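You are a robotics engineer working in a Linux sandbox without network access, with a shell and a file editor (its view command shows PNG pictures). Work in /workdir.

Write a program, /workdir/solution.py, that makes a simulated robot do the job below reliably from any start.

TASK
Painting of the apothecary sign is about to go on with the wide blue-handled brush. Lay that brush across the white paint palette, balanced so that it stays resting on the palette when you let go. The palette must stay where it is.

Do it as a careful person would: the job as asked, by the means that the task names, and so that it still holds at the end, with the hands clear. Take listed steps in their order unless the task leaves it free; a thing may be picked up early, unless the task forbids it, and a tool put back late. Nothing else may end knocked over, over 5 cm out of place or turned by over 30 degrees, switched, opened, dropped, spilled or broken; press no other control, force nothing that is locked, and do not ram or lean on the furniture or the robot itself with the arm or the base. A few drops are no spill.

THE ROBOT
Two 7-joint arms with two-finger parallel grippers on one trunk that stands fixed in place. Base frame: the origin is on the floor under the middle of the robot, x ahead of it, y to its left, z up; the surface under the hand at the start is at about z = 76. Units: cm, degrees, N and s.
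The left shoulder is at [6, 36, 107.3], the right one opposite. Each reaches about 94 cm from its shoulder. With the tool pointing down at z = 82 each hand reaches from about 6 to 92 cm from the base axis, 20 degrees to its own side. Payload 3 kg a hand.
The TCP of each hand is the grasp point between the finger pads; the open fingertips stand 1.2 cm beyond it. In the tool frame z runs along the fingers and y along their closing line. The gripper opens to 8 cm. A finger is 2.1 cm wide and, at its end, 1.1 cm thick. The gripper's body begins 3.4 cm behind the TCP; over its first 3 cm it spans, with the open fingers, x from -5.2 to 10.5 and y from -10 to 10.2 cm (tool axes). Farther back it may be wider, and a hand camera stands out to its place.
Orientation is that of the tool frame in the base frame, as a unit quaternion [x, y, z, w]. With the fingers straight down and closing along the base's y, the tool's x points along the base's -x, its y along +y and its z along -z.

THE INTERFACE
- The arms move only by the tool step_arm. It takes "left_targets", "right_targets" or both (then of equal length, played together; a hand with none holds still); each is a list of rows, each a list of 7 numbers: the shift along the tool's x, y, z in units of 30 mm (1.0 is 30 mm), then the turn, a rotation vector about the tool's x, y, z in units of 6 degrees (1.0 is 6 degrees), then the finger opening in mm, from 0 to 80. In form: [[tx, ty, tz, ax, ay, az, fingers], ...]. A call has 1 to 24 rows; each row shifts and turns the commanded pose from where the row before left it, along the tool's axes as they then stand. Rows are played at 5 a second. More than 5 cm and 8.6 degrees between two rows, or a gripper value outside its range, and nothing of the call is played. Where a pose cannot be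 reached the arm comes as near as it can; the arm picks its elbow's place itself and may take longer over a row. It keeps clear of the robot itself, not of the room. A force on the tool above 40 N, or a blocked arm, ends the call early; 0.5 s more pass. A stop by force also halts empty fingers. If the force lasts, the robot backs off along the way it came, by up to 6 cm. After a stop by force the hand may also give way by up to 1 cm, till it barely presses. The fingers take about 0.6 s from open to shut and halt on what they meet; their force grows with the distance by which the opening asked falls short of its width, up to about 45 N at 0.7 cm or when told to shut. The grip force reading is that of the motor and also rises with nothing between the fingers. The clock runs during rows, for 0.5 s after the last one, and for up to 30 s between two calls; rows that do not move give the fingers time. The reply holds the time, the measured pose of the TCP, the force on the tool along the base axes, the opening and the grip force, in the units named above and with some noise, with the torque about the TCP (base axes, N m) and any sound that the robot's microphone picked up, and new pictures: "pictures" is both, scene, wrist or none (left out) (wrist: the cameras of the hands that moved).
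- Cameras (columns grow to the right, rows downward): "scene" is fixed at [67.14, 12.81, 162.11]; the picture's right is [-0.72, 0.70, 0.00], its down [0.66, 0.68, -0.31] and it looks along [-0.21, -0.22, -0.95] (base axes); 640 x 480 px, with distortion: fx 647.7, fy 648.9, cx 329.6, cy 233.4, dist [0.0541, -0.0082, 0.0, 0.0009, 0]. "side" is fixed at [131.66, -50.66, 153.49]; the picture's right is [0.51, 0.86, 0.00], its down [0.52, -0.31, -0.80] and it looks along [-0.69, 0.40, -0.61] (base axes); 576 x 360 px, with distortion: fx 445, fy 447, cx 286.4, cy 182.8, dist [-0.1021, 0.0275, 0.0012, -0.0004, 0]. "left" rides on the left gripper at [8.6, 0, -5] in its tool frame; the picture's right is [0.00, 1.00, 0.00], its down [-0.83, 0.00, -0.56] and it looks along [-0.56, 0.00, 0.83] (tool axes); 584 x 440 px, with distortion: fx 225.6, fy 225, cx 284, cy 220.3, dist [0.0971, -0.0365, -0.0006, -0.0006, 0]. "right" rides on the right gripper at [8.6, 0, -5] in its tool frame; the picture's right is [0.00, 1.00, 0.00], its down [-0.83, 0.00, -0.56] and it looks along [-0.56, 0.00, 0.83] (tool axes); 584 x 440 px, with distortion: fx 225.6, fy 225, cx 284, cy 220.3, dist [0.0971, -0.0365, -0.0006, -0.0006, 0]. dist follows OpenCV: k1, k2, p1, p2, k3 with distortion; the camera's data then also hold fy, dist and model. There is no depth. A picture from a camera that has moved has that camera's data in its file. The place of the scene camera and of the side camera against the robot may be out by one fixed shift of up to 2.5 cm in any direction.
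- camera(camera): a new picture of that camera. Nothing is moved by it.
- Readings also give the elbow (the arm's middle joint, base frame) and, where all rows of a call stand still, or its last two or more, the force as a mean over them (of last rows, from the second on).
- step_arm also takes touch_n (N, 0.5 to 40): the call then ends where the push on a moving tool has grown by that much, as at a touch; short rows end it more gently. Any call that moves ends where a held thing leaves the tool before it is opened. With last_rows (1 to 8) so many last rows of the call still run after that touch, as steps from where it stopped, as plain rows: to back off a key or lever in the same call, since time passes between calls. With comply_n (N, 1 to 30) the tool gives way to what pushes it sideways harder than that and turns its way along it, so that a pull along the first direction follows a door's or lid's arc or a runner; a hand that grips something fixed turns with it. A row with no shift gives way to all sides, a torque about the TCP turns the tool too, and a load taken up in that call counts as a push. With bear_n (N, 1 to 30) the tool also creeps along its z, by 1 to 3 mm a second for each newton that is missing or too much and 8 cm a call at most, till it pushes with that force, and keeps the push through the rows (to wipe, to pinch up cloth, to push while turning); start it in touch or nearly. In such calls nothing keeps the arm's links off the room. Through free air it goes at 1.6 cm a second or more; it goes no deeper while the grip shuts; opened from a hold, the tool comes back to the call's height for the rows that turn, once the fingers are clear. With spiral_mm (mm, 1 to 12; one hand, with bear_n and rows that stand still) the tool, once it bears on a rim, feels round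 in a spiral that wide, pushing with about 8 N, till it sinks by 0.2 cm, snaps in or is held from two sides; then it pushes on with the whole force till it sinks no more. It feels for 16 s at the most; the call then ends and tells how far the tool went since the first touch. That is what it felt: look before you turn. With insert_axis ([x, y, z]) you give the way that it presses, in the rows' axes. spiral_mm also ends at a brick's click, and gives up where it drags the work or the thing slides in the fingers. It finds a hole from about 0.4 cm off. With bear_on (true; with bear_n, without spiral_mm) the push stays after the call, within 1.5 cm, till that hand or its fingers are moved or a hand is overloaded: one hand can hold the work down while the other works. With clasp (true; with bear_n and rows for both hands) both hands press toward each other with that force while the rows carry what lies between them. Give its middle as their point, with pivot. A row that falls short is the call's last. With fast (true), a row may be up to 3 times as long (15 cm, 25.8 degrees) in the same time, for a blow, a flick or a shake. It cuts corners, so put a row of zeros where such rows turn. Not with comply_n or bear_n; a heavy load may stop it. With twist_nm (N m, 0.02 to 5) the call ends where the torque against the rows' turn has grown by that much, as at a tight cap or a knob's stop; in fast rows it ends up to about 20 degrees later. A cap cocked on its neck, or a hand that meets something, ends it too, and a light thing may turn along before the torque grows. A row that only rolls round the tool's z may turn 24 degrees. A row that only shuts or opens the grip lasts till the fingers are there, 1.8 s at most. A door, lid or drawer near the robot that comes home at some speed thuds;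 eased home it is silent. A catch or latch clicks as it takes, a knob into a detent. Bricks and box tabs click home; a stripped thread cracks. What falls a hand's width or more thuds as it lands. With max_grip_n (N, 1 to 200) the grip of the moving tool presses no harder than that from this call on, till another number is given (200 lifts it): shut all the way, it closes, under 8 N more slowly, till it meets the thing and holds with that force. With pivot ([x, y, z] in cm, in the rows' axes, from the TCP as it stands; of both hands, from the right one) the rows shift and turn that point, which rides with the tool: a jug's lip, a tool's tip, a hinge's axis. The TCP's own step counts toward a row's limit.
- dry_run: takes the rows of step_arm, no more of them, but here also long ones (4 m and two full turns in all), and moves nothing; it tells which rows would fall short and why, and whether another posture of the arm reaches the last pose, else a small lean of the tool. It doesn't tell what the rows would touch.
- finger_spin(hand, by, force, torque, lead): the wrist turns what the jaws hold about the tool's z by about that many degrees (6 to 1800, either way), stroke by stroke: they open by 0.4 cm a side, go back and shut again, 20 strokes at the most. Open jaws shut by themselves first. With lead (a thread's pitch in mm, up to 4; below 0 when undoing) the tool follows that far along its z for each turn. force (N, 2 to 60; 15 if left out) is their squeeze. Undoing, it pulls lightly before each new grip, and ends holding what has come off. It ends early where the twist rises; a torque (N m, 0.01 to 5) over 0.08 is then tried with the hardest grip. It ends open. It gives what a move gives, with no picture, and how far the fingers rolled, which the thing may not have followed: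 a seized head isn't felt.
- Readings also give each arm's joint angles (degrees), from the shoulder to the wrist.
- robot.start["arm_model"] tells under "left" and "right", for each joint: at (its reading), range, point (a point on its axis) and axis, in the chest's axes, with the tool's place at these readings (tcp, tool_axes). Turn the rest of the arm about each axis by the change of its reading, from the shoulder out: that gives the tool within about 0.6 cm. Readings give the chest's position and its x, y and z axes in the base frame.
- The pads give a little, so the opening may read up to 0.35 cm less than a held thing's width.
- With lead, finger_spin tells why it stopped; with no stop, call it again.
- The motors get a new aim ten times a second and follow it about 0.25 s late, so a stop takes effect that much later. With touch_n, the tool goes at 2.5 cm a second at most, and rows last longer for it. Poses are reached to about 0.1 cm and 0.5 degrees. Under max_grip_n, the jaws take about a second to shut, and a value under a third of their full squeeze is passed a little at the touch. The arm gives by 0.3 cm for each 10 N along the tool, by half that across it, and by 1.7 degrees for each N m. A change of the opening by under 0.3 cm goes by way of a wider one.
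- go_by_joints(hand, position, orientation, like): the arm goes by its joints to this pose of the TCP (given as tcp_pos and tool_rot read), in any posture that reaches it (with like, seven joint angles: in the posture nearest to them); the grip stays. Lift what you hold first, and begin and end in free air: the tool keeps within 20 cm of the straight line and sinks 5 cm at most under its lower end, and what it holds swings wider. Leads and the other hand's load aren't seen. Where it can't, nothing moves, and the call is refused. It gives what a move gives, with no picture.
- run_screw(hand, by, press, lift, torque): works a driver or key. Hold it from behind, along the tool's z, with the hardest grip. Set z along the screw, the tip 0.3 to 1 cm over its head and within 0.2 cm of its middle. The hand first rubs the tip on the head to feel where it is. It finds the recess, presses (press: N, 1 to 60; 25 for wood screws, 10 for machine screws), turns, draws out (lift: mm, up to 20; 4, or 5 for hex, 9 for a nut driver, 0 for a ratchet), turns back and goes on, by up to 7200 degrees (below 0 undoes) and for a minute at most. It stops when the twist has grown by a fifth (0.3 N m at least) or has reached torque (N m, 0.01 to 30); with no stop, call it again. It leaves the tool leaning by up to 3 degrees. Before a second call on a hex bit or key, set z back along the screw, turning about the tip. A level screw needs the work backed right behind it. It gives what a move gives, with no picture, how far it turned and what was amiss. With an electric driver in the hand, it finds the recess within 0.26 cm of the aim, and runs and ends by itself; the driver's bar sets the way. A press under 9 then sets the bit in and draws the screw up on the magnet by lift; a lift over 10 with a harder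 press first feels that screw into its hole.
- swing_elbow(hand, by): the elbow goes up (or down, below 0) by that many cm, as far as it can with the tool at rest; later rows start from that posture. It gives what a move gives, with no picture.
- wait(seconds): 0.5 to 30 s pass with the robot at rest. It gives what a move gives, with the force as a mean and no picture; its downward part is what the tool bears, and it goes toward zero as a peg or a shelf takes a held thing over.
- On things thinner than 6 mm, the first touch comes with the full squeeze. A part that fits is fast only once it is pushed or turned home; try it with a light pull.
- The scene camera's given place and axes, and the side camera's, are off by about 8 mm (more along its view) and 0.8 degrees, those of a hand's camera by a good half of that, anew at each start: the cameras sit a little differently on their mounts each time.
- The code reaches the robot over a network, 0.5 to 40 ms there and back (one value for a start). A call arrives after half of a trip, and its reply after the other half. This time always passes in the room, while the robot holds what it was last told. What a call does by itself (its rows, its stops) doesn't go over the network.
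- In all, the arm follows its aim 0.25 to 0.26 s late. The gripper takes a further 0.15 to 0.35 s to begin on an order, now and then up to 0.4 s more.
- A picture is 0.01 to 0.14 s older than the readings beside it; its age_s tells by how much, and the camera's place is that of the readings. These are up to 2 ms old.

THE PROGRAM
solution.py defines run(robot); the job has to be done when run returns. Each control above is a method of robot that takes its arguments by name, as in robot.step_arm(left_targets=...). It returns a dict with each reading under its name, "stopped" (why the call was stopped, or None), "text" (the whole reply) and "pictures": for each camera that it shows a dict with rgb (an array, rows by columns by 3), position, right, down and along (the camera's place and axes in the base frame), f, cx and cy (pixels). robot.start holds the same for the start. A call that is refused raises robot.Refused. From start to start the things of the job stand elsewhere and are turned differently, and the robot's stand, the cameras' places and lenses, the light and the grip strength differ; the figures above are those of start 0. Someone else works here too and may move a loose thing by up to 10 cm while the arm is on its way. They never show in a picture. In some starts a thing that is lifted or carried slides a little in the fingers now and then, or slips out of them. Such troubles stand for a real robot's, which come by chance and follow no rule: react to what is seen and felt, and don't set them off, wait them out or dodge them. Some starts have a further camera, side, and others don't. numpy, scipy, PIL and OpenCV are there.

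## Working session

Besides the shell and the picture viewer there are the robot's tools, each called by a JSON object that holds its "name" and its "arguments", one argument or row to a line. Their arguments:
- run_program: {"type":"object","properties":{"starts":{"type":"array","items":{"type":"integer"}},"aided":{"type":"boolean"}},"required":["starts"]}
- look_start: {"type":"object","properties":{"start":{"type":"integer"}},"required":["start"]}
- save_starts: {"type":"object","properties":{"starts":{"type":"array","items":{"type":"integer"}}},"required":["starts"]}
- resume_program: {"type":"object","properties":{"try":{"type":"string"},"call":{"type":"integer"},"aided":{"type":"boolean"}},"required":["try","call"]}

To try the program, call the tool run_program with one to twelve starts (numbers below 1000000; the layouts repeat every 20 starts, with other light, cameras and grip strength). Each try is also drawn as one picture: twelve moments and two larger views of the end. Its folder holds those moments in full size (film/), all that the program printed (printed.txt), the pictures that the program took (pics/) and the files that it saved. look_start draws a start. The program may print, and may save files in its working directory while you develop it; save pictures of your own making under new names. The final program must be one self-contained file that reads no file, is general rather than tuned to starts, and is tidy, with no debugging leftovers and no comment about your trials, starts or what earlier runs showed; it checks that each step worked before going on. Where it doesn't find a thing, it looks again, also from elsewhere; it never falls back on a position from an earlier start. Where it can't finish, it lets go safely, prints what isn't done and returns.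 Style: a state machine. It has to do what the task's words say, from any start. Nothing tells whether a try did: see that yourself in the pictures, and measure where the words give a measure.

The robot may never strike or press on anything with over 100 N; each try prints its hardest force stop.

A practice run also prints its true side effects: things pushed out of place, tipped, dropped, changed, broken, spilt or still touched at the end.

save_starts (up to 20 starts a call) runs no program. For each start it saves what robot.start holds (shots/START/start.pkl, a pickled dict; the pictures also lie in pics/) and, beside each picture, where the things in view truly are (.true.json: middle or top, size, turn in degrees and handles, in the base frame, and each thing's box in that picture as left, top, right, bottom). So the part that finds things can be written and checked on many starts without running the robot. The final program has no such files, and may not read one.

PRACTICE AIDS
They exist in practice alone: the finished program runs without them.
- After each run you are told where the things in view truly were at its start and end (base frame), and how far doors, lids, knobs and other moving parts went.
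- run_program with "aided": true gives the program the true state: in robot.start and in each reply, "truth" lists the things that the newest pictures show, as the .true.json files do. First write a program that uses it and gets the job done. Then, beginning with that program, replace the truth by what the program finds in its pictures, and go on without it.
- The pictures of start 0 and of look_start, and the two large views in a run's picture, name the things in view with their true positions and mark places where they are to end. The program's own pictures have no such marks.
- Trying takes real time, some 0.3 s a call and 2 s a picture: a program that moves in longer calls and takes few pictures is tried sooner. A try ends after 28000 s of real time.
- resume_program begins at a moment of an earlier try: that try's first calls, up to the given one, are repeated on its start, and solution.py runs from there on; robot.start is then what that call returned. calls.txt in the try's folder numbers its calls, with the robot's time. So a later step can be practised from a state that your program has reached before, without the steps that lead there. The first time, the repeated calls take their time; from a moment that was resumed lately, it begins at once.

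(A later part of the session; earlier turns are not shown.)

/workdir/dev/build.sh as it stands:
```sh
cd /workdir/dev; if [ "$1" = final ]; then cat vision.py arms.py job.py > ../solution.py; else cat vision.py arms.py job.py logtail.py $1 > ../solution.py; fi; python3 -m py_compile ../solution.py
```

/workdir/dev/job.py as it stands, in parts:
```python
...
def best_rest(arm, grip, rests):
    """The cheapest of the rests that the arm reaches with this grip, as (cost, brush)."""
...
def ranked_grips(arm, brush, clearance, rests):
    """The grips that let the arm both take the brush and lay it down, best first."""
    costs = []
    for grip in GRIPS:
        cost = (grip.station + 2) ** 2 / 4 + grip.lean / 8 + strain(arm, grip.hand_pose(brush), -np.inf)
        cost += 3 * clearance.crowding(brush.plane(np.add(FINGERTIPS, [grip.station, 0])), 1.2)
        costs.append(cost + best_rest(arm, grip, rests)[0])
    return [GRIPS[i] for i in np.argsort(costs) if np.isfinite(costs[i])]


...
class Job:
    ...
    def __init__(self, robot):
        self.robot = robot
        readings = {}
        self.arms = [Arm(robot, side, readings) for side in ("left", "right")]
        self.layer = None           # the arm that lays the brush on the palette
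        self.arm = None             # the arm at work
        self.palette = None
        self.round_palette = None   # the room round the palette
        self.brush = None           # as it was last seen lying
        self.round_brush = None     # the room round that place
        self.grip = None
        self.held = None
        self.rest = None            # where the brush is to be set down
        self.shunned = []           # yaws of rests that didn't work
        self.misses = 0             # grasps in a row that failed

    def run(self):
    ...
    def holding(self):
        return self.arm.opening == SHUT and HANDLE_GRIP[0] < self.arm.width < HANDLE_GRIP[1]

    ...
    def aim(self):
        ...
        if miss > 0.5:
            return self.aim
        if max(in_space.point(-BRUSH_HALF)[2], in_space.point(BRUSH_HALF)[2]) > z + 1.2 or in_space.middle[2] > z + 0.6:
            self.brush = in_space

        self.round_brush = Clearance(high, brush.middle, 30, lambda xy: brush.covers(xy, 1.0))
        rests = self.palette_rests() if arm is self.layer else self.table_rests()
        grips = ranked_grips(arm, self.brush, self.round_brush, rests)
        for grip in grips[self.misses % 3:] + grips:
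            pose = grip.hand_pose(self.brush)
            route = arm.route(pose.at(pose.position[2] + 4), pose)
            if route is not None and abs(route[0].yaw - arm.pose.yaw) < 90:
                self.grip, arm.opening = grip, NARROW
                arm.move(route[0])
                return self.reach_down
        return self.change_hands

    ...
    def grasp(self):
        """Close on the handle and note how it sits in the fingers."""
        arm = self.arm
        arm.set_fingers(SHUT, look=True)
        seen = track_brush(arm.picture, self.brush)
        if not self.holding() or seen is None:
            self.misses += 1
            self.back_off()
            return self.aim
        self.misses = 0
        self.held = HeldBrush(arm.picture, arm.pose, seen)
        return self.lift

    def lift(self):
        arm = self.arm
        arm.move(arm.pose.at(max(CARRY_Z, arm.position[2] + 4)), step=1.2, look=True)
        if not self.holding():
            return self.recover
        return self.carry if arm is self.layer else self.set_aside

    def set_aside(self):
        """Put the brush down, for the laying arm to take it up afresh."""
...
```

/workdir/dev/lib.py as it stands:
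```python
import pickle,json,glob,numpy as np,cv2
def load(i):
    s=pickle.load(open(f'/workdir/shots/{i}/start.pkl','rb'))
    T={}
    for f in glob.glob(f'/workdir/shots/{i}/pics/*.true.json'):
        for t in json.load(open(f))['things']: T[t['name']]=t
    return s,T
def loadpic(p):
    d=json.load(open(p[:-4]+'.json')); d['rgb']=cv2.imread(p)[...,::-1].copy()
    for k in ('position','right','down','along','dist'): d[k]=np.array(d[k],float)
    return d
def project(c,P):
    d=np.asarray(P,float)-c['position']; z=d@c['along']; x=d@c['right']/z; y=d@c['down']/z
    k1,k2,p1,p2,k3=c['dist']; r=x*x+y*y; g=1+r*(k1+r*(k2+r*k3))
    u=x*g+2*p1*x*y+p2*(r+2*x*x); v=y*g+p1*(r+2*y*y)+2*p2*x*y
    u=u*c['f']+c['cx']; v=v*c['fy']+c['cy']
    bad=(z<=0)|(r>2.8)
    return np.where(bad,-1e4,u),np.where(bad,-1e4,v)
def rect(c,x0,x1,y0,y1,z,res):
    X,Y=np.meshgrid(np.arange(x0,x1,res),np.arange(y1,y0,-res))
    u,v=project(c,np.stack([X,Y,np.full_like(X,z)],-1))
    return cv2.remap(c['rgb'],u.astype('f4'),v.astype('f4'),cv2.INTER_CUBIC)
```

{"name": "run_program", "arguments": {
  "starts": [41,44,51],
  "aided": true
}}

```text
start 41: the program ran to its end; ended at 75 s after 42 calls; force stops 0; side effects: none; picture: runs/008_start41/film.png
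truly, at the start (base frame, cm): varnish brush middle [56.0, -3.5, 76.7], turned -88.0 degrees; paint palette middle [84.3, -8.8, 76.6], turned -90.0 degrees; tube cap middle [59.8, 19.2, 78.4], turned 93.0 degrees; lamp black paint tube middle [68.1, 19.6, 77.3], turned 93.0 degrees; tube cap middle [60.3, 29.5, 78.4], turned 87.0 degrees; antique gold paint tube middle [68.6, 29.0, 77.3], turned 87.0 degrees; tube cap middle [59.3, 36.3, 78.4], turned 92.0 degrees; copper paint tube middle [67.6, 36.6, 77.3], turned 92.0 degrees; tube cap middle [59.8, 45.0, 78.4], turned 90.0 degrees; olive green paint tube middle [68.1, 45.0, 77.3], turned 90.0 degrees; terry rag middle [70.7, -12.0, 76.9]; felt scrap middle [89.0, 3.6, 77.2]; detail brush middle [88.0, 36.0, 76.3], turned -86.0 degrees; flat paint brush middle [63.8, -54.6, 76.7], turned 63.0 degrees
truly, at the end (base frame, cm): varnish brush middle [84.2, -9.1, 77.9], turned -40.0 degrees; paint palette middle [84.3, -8.8, 76.6], turned -90.0 degrees; tube cap middle [59.8, 45.0, 78.4], turned 90.0 degrees; tube cap middle [59.3, 36.3, 78.4], turned 92.0 degrees; tube cap middle [60.3, 29.5, 78.4], turned 87.0 degrees; copper paint tube middle [67.6, 36.6, 77.3], turned 92.0 degrees; olive green paint tube middle [68.1, 45.0, 77.3], turned 90.0 degrees; flat paint brush middle [63.8, -54.6, 76.7], turned 63.0 degrees; tube cap middle [59.8, 19.2, 78.4], turned 93.0 degrees; antique gold paint tube middle [68.6, 29.0, 77.3], turned 87.0 degrees; tube cap middle [67.7, -57.5, 78.4], turned 92.0 degrees; lamp black paint tube middle [68.1, 19.6, 77.3], turned 93.0 degrees; pearl grey paint tube middle [76.0, -57.3, 77.3], turned 92.0 degrees; apothecary sign middle [78.6, -36.1, 76.6], turned -90.0 degrees
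Done: the brush rests across the palette.

start 44: the program ran to its end; ended at 53 s after 28 calls; force stops 0; side effects: none; picture: runs/008_start44/film.png
truly, at the start (base frame, cm): varnish brush middle [53.3, -2.0, 76.7], turned 175.0 degrees; paint palette middle [74.3, -8.8, 76.6], turned -90.0 degrees; tube cap middle [49.8, 19.2, 78.4], turned 93.0 degrees; tube cap middle [50.3, 29.5, 78.4], turned 87.0 degrees; lamp black paint tube middle [58.1, 19.6, 77.3], turned 93.0 degrees; antique gold paint tube middle [58.6, 29.0, 77.3], turned 87.0 degrees; terry rag middle [60.7, -12.0, 76.9]; tube cap middle [49.3, 36.3, 78.4], turned 92.0 degrees; apothecary sign middle [68.6, -36.1, 76.6], turned -90.0 degrees; copper paint tube middle [57.6, 36.7, 77.3], turned 92.0 degrees; felt sheet middle [71.0, -36.7, 76.1]; tube cap middle [49.8, 45.0, 78.4], turned 90.0 degrees; olive green paint tube middle [58.1, 45.0, 77.3], turned 90.0 degrees; flat paint brush middle [53.8, -54.6, 76.7], turned 63.0 degrees; tube cap middle [57.7, -57.5, 78.4], turned 92.0 degrees; detail brush middle [78.0, 36.0, 76.3], turned -86.0 degrees
truly, at the end (base frame, cm): varnish brush middle [74.1, -8.8, 77.9], turned 136.0 degrees; paint palette middle [74.3, -8.8, 76.6], turned -90.0 degrees; tube cap middle [49.8, 45.0, 78.4], turned 90.0 degrees; tube cap middle [49.3, 36.3, 78.4], turned 92.0 degrees; tube cap middle [50.3, 29.5, 78.4], turned 87.0 degrees; olive green paint tube middle [58.1, 45.0, 77.3], turned 90.0 degrees; copper paint tube middle [57.6, 36.7, 77.3], turned 92.0 degrees; flat paint brush middle [53.8, -54.6, 76.7], turned 63.0 degrees; antique gold paint tube middle [58.6, 29.0, 77.3], turned 87.0 degrees; tube cap middle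 [57.7, -57.5, 78.4], turned 92.0 degrees; tube cap middle [49.8, 19.2, 78.4], turned 93.0 degrees; apothecary sign middle [68.6, -36.1, 76.6], turned -90.0 degrees; pearl grey paint tube middle [66.0, -57.3, 77.3], turned 92.0 degrees; lamp black paint tube middle [58.1, 19.6, 77.3], turned 93.0 degrees; felt sheet middle [71.0, -36.7, 76.1]; terry rag middle [60.7, -12.0, 76.9]
Done: the brush rests across the palette.

start 51: the program ran to its end; ended at 60 s after 30 calls; force stops 0; side effects: none; picture: runs/008_start51/film.png
truly, at the start (base frame, cm): varnish brush middle [58.4, 9.0, 76.7], turned -46.0 degrees; paint palette middle [86.4, -6.2, 76.6], turned -1.0 degrees; tube cap middle [60.3, 34.5, 78.4], turned 87.0 degrees; tube cap middle [59.8, 24.2, 78.4], turned 93.0 degrees; tube cap middle [59.3, 41.3, 78.4], turned 92.0 degrees; antique gold paint tube middle [68.6, 34.0, 77.3], turned 87.0 degrees; lamp black paint tube middle [68.1, 24.6, 77.3], turned 93.0 degrees; copper paint tube middle [67.6, 41.6, 77.3], turned 92.0 degrees; apothecary sign middle [78.6, -31.1, 76.6], turned -90.0 degrees; tube cap middle [59.8, 50.0, 78.4], turned 90.0 degrees; felt sheet middle [81.0, -31.7, 76.1]; olive green paint tube middle [68.1, 50.0, 77.3], turned 90.0 degrees; flat paint brush middle [63.8, -49.6, 76.7], turned 63.0 degrees; terry rag middle [70.7, -7.0, 76.9]; tube cap middle [67.7, -52.5, 78.4], turned 92.0 degrees; pearl grey paint tube middle [76.0, -52.3, 77.3], turned 92.0 degrees
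truly, at the end (base frame, cm): varnish brush middle [86.2, -6.7, 77.9], turned 30.0 degrees; paint palette middle [86.4, -6.2, 76.6], turned -1.0 degrees; tube cap middle [59.3, 41.3, 78.4], turned 92.0 degrees; tube cap middle [59.8, 50.0, 78.4], turned 90.0 degrees; tube cap middle [60.3, 34.5, 78.4], turned 87.0 degrees; copper paint tube middle [67.6, 41.6, 77.3], turned 92.0 degrees; tube cap middle [59.8, 24.2, 78.4], turned 93.0 degrees; flat paint brush middle [63.8, -49.6, 76.7], turned 63.0 degrees; olive green paint tube middle [68.1, 50.0, 77.3], turned 90.0 degrees; antique gold paint tube middle [68.6, 34.0, 77.3], turned 87.0 degrees; tube cap middle [67.7, -52.5, 78.4], turned 92.0 degrees; lamp black paint tube middle [68.1, 24.6, 77.3], turned 93.0 degrees; pearl grey paint tube middle [76.0, -52.3, 77.3], turned 92.0 degrees
Done: the brush rests across the palette.
```

```bash
cd /workdir; for s in 41 51; do echo == $s; cat runs/008_start$s/log.txt | cut -c1-190; done
```

```text
== 41
STATE survey None None
STATE locate_palette None None
  #1 camera {'camera': 'scene'} | B [56.0, -3.5, 76.7] -88.0 0 ft[76.0, 77.4]
       find_palette Pal(84.4 -8.5 y-35 s1.029)
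  #2 4.5 l [59.76, 17.52, 106.13] q7 19.4 w 8.0 0.1 fz -0.8   
  #4 7.5 l [43.87, 42.06, 105.92] q7 -5.5 w 8.0 0.1 fz -1.1   
STATE locate_brush None None
  #5 camera {'camera': 'scene'} | B [56.0, -3.5, 76.7] -88.0 0 ft[76.0, 77.4]
       sight_brush Sight(L11.4 b1)
       fit_brush Brush(55.8 -3.3 76.7 y-87 p0.0) 0.06
STATE study_palette None None
  #7 11.2 r [79.98, -10.03, 97.84] q7 2.4 w 8.02 0.0 fz -0.5 | B [56.0, -3.5, 76.7] -88.0 0 ft[76.0, 77.4] in tool [20.5 13.9 21.2]  
       find_palette Pal(84.5 -8.8 y-35 s1.032)
       find_palette Pal(84.6 -8.8 y-35 s0.997)
STATE aim None None
  #9 16.7 r [46.97, -7.11, 95.92] q7 -56.9 w 8.02 0.0 fz 0.5 | B [56.0, -3.5, 76.7] -88.0 0 ft[76.0, 77.4] in tool [-3.2 -9.2 19.2]  
       sight_brush Sight(L10.9 b1)
       fit_brush Brush(55.9 -3.1 76.7 y-88 p0.0) 0.08
  #10 18.6 r [55.97, -5.01, 85.59] q7 -50.1 w 8.02 0.0 fz 0.2 | B [56.0, -3.5, 76.7] -88.0 0 ft[76.0, 77.4] in tool [-1.5 -0.1  8.9]  
       sight_brush Sight(L10.6 b1)
       fit_brush Brush(56.0 -3.0 76.5 y-88 p0.4) 0.03
       fit_brush Brush(56.0 -3.1 76.7 y-88 p0.0) 0.10
  #12 21.0 r [55.88, -0.27, 81.72] q7 -35.9 w 4.18 0.2 fz 0.6   
STATE reach_down Grip(-3.00 l15.0) None
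  #13 24.1 r [55.94, -0.25, 78.51] q7 -34.8 w 4.18 0.0 fz 1.1  row 13 (right hand): TOUCH 
  #14 25.2 r [55.94, -0.25, 78.62] q7 -34.8 w 4.18 0.1 fz -0.1   
  #15 camera {'camera': 'right'} | B [59.3, 5.0, 76.7] -85.0 0 ft[76.0, 77.4]
       track_brush None
  #16 26.4 r [55.93, -0.24, 78.61] q7 -34.8 w 4.18 0.1 fz 0.0   
  #17 28.1 r [55.93, -0.32, 84.59] q7 -37.1 w 4.18 0.0 fz 0.0   
STATE aim Grip(-3.00 l15.0) None
  #18 29.8 r [55.87, -0.27, 96.04] q7 -41.6 w 8.03 0.1 fz 0.0   
  #20 31.7 r [47.09, -6.75, 95.92] q7 -56.2 w 8.03 0.1 fz 0.1 | B [59.3, 5.0, 76.7] -85.0 0 ft[76.0, 77.4] in tool [-11.3 -12.7  19.1]  
       sight_brush Sight(L10.7 b1)
       fit_brush Brush(59.2 5.3 76.7 y-86 p0.0) 0.07
STATE aim Grip(-3.00 l15.0) None
  #22 33.6 r [50.55, 1.34, 95.93] q7 -49.3 w 8.03 0.1 fz 0.2 | B [59.3, 5.0, 76.7] -85.0 0 ft[76.0, 77.4] in tool [-3.  -8.9 19.3]  
       sight_brush Sight(L10.9 b1)
       fit_brush Brush(59.2 5.4 76.7 y-86 p0.0) 0.08
  #23 35.5 r [59.55, 3.39, 85.5] q7 -49.6 w 8.03 0.0 fz -0.9 | B [59.3, 5.0, 76.7] -85.0 0 ft[76.0, 77.4] in tool [-1.6  0.1  8.8]  
       sight_brush Sight(L10.7 b1)
       fit_brush Brush(59.3 5.5 76.4 y-86 p0.1) 0.04
       fit_brush Brush(59.3 5.4 76.7 y-86 p0.0) 0.09
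  #25 37.6 r [59.06, 8.4, 81.63] q7 -39.4 w 4.19 0.0 fz 0.0   
STATE reach_down Grip(-3.00 l15.0) None
  #26 41.0 r [58.93, 8.4, 78.21] q7 -38.6 w 4.19 0.1 fz 0.1   
  #27 43.5 r [59.03, 8.28, 77.55] q7 -38.6 w 4.19 0.1 fz 0.4   
  #28 camera {'camera': 'right'} | B [59.3, 5.0, 76.7] -85.0 0 ft[76.0, 77.4]
       track_brush Brush(59.2 5.2 76.7 y-86 p0.0)
STATE grasp Grip(-3.00 l15.0) None
  #29 45.0 r [59.03, 8.28, 77.56] q7 -38.6 w 1.26 29.9 fz 0.9 | B [59.3, 5.0, 76.7] -85.0 0 ft[76.0, 77.4] in tool [ 3.  -0.   1.7]  
       track_brush Brush(59.2 5.2 76.7 y-86 p0.0)
STATE lift Grip(-3.00 l15.0) None
  #30 47.2 r [58.91, 8.36, 84.43] q7 -40.1 w 1.26 30.1 fz -0.1 | B [59.2, 5.0, 83.6] -85.0 0 ft[82.8, 84.3] in tool [ 3.  -0.   1.7]  
STATE carry Grip(-3.00 l15.0) None
       track_brush Brush(59.2 5.2 76.7 y-86 p0.0)
       grip Grip(-3.05 l15.0)
  #32 50.8 r [78.54, -12.51, 84.47] q7 -106.3 w 1.26 30.2 fz 0.0 | B [81.3, -14.4, 83.6] -35.0 0 ft[82.8, 84.3] in tool [ 3.  -0.   1.7]  
       find_palette Pal(83.9 -8.9 y-36 s0.990)
STATE line_up Grip(-3.05 l15.0) Brush(84.6 -8.8 77.9 y-35 p0.0)
       track_brush Brush(59.2 5.2 76.7 y-85 p0.0)
       grip Grip(-3.07 l15.0)
  #33 53.6 r [81.59, -6.84, 84.43] q7 -104.3 w 1.26 29.6 fz 0.7   
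  #34 56.3 r [81.66, -6.93, 79.92] q7 -103.7 w 1.26 29.4 fz -0.4 | B [84.3, -9.0, 79.0] -39.0 0 ft[78.3, 79.8] in tool [ 3.  -0.1  1.8]  
       track_brush Brush(59.2 5.2 76.7 y-86 p0.0)
       grip Grip(-3.07 l15.0)
STATE lower Grip(-3.07 l15.0) Brush(83.9 -8.9 77.9 y-40 p0.0)
  #35 60.9 r [81.64, -6.92, 78.77] q7 -103.2 w 1.26 29.6 fz 1.2  row 20 (right hand): TOUCH 
  #36 62.2 r [81.64, -6.92, 78.77] q7 -103.2 w 3.19 0.0 fz 0.8   
  #37 63.9 r [81.63, -6.86, 84.48] q7 -104.3 w 3.19 0.0 fz 0.0   
STATE check Grip(-3.07 l15.0) Brush(83.9 -8.9 77.9 y-40 p0.0)
  #38 65.6 r [81.63, -6.86, 84.48] q7 -104.3 w 7.96 0.1 fz -0.2 | B [84.2, -9.1, 77.9] -40.0 0 ft[77.2, 78.6] in tool [1.6 0.  7.2]  
       sight_brush Sight(L10.9 b0)
  #39 67.4 r [77.71, -11.44, 93.53] q7 -103.6 w 7.96 0.1 fz 0.3 | B [84.2, -9.1, 77.9] -40.0 0 ft[77.2, 78.6] in tool [-0.7 -5.9 16. ]  
       sight_brush Sight(L11.1 b1)
       find_palette Pal(83.9 -8.6 y-36 s1.000)
       fit_brush Brush(83.8 -8.8 77.9 y-40 p0.0) 0.12
       fit_brush Brush(83.8 -8.8 77.5 y-40 p0.2) 0.04
STATE finish Grip(-3.07 l15.0) Brush(83.9 -8.9 77.9 y-40 p0.0)
  #40 70.0 r [77.69, -11.44, 106.05] q7 -108.6 w 7.96 0.1 fz 0.7   
  #42 75.0 r [43.99, -41.92, 105.83] q7 -9.9 w 7.96 0.1 fz 0.2   
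== 51
STATE survey None None
STATE locate_palette None None
  #1 camera {'camera': 'scene'} | B [58.4, 9.0, 76.7] -46.0 0 ft[76.0, 77.4]
       find_palette Pal(87.4 -8.0 y54 s1.023)
  #2 4.4 l [57.7, 30.4, 105.88] q7 6.0 w 8.03 0.0 fz -0.5   
  #4 6.8 l [43.95, 41.95, 106.17] q7 -6.3 w 8.03 0.0 fz -0.2   
STATE locate_brush None None
  #5 camera {'camera': 'scene'} | B [58.4, 9.0, 76.7] -46.0 0 ft[76.0, 77.4]
       sight_brush Sight(L11.1 b1)
       fit_brush Brush(59.1 7.3 76.7 y-46 p0.0) 0.07
STATE study_palette None None
  #7 9.6 r [80.0, -10.46, 98.17] q7 2.3 w 8.01 0.1 fz 0.3 | B [58.4, 9.0, 76.7] -46.0 0 ft[76.0, 77.4] in tool [14.1 25.4 21.4]  
       find_palette Pal(86.2 -6.4 y54 s0.985)
       find_palette Pal(86.2 -6.4 y54 s1.000)
STATE aim None None
  #9 16.1 r [55.13, -1.44, 95.85] q7 -90.2 w 8.01 0.1 fz 0.7 | B [58.4, 9.0, 76.7] -46.0 0 ft[76.0, 77.4] in tool [-5.2 -9.6 19.2]  
       sight_brush Sight(L11.0 b1)
       fit_brush Brush(58.7 8.9 76.7 y-46 p0.0) 0.04
  #10 18.2 r [59.93, 7.4, 85.5] q7 -82.0 w 8.01 0.1 fz -0.7 | B [58.4, 9.0, 76.7] -46.0 0 ft[76.0, 77.4] in tool [-2.2  0.   8.8]  
       sight_brush Sight(L10.9 b1)
       fit_brush Brush(58.7 8.8 76.8 y-46 p0.4) 0.06
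       fit_brush Brush(58.7 8.9 76.7 y-46 p0.0) 0.03
  #12 21.0 r [56.56, 10.93, 81.39] q7 -67.7 w 4.23 0.2 fz -0.4   
STATE reach_down Grip(-3.00 l12.0) None
  #13 24.2 r [56.65, 10.97, 78.28] q7 -67.0 w 4.23 0.1 fz 0.5   
  #14 27.1 r [56.62, 10.97, 77.5] q7 -66.5 w 4.23 0.0 fz 0.0   
  #15 camera {'camera': 'right'} | B [58.4, 9.0, 76.7] -46.0 0 ft[76.0, 77.4]
       track_brush Brush(58.6 8.9 76.7 y-46 p0.0)
STATE grasp Grip(-3.00 l12.0) None
  #16 28.7 r [56.62, 10.97, 77.5] q7 -66.5 w 1.23 38.3 fz -0.4 | B [58.5, 9.1, 76.7] -46.0 1 ft[75.9, 77.5] in tool [ 2.4 -0.   1.3]  
       track_brush Brush(58.7 8.9 76.7 y-46 p0.0)
STATE lift Grip(-3.00 l12.0) None
  #17 30.8 r [56.6, 11.08, 84.4] q7 -69.0 w 1.16 39.3 fz -0.5 | B [58.5, 9.1, 83.6] -46.0 14 ft[82.5, 84.7] in tool [2.5 0.  1.4]  
STATE carry Grip(-3.00 l12.0) None
       track_brush Brush(58.7 8.9 76.7 y-46 p0.0)
       grip Grip(-2.93 l12.1)
  #19 34.1 r [80.21, -2.39, 84.53] q7 -171.4 w 1.16 38.9 fz 0.0 | B [82.6, -1.0, 83.5] 29.0 15 ft[82.5, 84.5] in tool [ 2.5 -0.   1.6]  
       find_palette Pal(86.8 -5.9 y54 s0.990)
STATE line_up Grip(-2.93 l12.1) Brush(86.2 -6.4 77.9 y30 p0.0)
       track_brush Brush(58.9 8.7 76.7 y-46 p0.0)
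       grip Grip(-3.18 l12.1)
  #20 36.6 r [83.76, -7.75, 84.54] q7 -179.2 w 1.16 38.7 fz -0.2   
  #21 39.6 r [83.64, -7.93, 79.88] q7 -179.4 w 1.16 39.5 fz -0.4 | B [86.0, -6.5, 78.9] 30.0 15 ft[77.9, 79.9] in tool [ 2.5 -0.   1.5]  
       track_brush Brush(58.9 8.7 76.7 y-46 p0.0)
       grip Grip(-3.18 l12.1)
STATE lower Grip(-3.18 l12.1) Brush(86.4 -6.2 77.9 y30 p0.0)
  #22 43.0 r [83.7, -7.92, 78.95] q7 -179.4 w 1.16 38.8 fz 0.2  row 14 (right hand): TOUCH 
  #23 44.8 r [83.7, -7.92, 78.95] q7 -179.4 w 3.18 0.2 fz -0.8   
  #24 46.5 r [83.61, -8.05, 84.58] q7 -179.0 w 3.18 0.0 fz -0.2   
STATE check Grip(-3.18 l12.1) Brush(86.4 -6.2 77.9 y30 p0.0)
  #25 48.4 r [83.61, -8.04, 84.58] q7 -179.0 w 7.99 0.1 fz 0.3 | B [86.2, -6.7, 77.9] 30.0 1 ft[77.1, 78.6] in tool [1.4 0.2 7.1]  
       sight_brush Sight(L11.3 b0)
  #26 50.2 r [80.68, -2.92, 93.46] q7 -174.1 w 7.99 0.0 fz 0.3 | B [86.2, -6.7, 77.9] 30.0 1 ft[77.1, 78.6] in tool [-0.5  6.1 15.8]  
       sight_brush Sight(L11.2 b1)
       find_palette Pal(86.8 -5.9 y54 s1.006)
       fit_brush Brush(86.4 -6.5 77.9 y30 p0.0) 0.05
       fit_brush Brush(86.5 -6.5 77.7 y30 p-0.3) 0.03
STATE finish Grip(-3.18 l12.1) Brush(86.4 -6.2 77.9 y30 p0.0)
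  #27 52.8 r [80.78, -2.89, 105.94] q7 -177.8 w 7.99 0.0 fz 0.5   
  #29 58.2 r [50.1, -34.97, 106.06] q7 -39.7 w 7.99 0.1 fz 0.4   
  #30 60.3 r [43.79, -41.7, 106.07] q7 -16.8 w 7.99 0.0 fz -0.7   
```

```bash
cd /workdir/dev; python3 - <<'E'
s=open('job.py').read()
def rep(a,b):
    global s
    assert s.count(a)==1,a
    s=s.replace(a,b)
rep('''    """The grips that let the arm both take the brush and lay it down, best first."""''','''    """The grips by which the arm can take the brush, first those that suit a rest best."""''')
rep("costs.append(cost + best_rest(arm, grip, rests)[0])","costs.append(cost + min(best_rest(arm, grip, rests)[0], 30.0))")
rep("        for grip in grips[self.misses % 3:] + grips:","        for grip in grips[self.misses:] + grips:")
rep('''        self.misses = 0
        self.held = HeldBrush''','''        self.held = HeldBrush''')
rep('''        if not self.holding():
            return self.recover
        return self.carry if arm is self.layer else self.set_aside''','''        if not self.holding():
            self.misses += 1
            return self.recover
        self.misses = 0
        return self.carry if arm is self.layer else self.set_aside''')
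open('job.py','w').write(s)
E
sh build.sh
cat > ls.py <<'E'
import sys,re,glob,numpy as np
from lib import load
for d in sorted(glob.glob('/workdir/runs/%s_*'%sys.argv[1]),key=lambda d:int(d.split('start')[1])):
    s=int(d.split('start')[1]); L=open(d+'/log.txt').read()
    st=[m for m in re.findall(r'STATE (\w+)',L) if m not in('survey','locate_palette','study_palette')][1:]
    held=re.findall(r' w (1\.\d+|0\.[5-9]\d*) (\S+) .*?B \[.*?\] \S+ (\d+) ft\[(\S+), (\S+)\] in tool \[(.*?)\]',L)
    g=re.findall(r'STATE grasp Grip\((.*?)\)',L)
    B=re.findall(r'B \[(.*?)\] (\S+) (\d+) ft',L)
    P=np.array(load(s%20)[1]['paint palette']['centre'])
    print(s,' '.join(x[:4] for x in st),g)
    if B:
        e=np.array(eval(B[-1][0]))-P
        print('    end',np.round(e,1),B[-1][1],'tilt',B[-1][2],'| held',' ; '.join('%s t%s %s'%(h[0],h[2],' '.join(h[5].split())) for h in held),'F',held[0][1] if held else '')
    for m in re.findall(r'.*(?:row \d+ \(\w+ hand\): (?!TOUCH)|thud|click).*',L): print('    !',m[-150:])
E
python3 ls.py 008
```

```text
41 aim reac aim aim reac gras lift carr line lowe chec fini ['-3.00 l15.0']
    end [-0.1 -0.3  1.3] -40.0 tilt 0 | held 1.26 t0 3. -0. 1.7 ; 1.26 t0 3. -0. 1.7 ; 1.26 t0 3. -0. 1.7 ; 1.26 t0 3. -0.1 1.8 F 29.9
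44 aim reac gras lift carr line lowe chec fini ['-1.00 l0.0']
    end [-0.2  0.   1.3] 136.0 tilt 0 | held 1.27 t1 1.2 0. 0.6 ; 1.27 t1 1.2 -0. 0.5 ; 1.27 t1 1.1 -0. 0.6 ; 1.27 t1 1.2 0. 0.6 F 36.6
51 aim reac gras lift carr line lowe chec fini ['-3.00 l12.0']
    end [-0.2 -0.5  1.3] 30.0 tilt 1 | held 1.23 t1 2.4 -0. 1.3 ; 1.16 t14 2.5 0. 1.4 ; 1.16 t15 2.5 -0. 1.6 ; 1.16 t15 2.5 -0. 1.5 F 38.3
```

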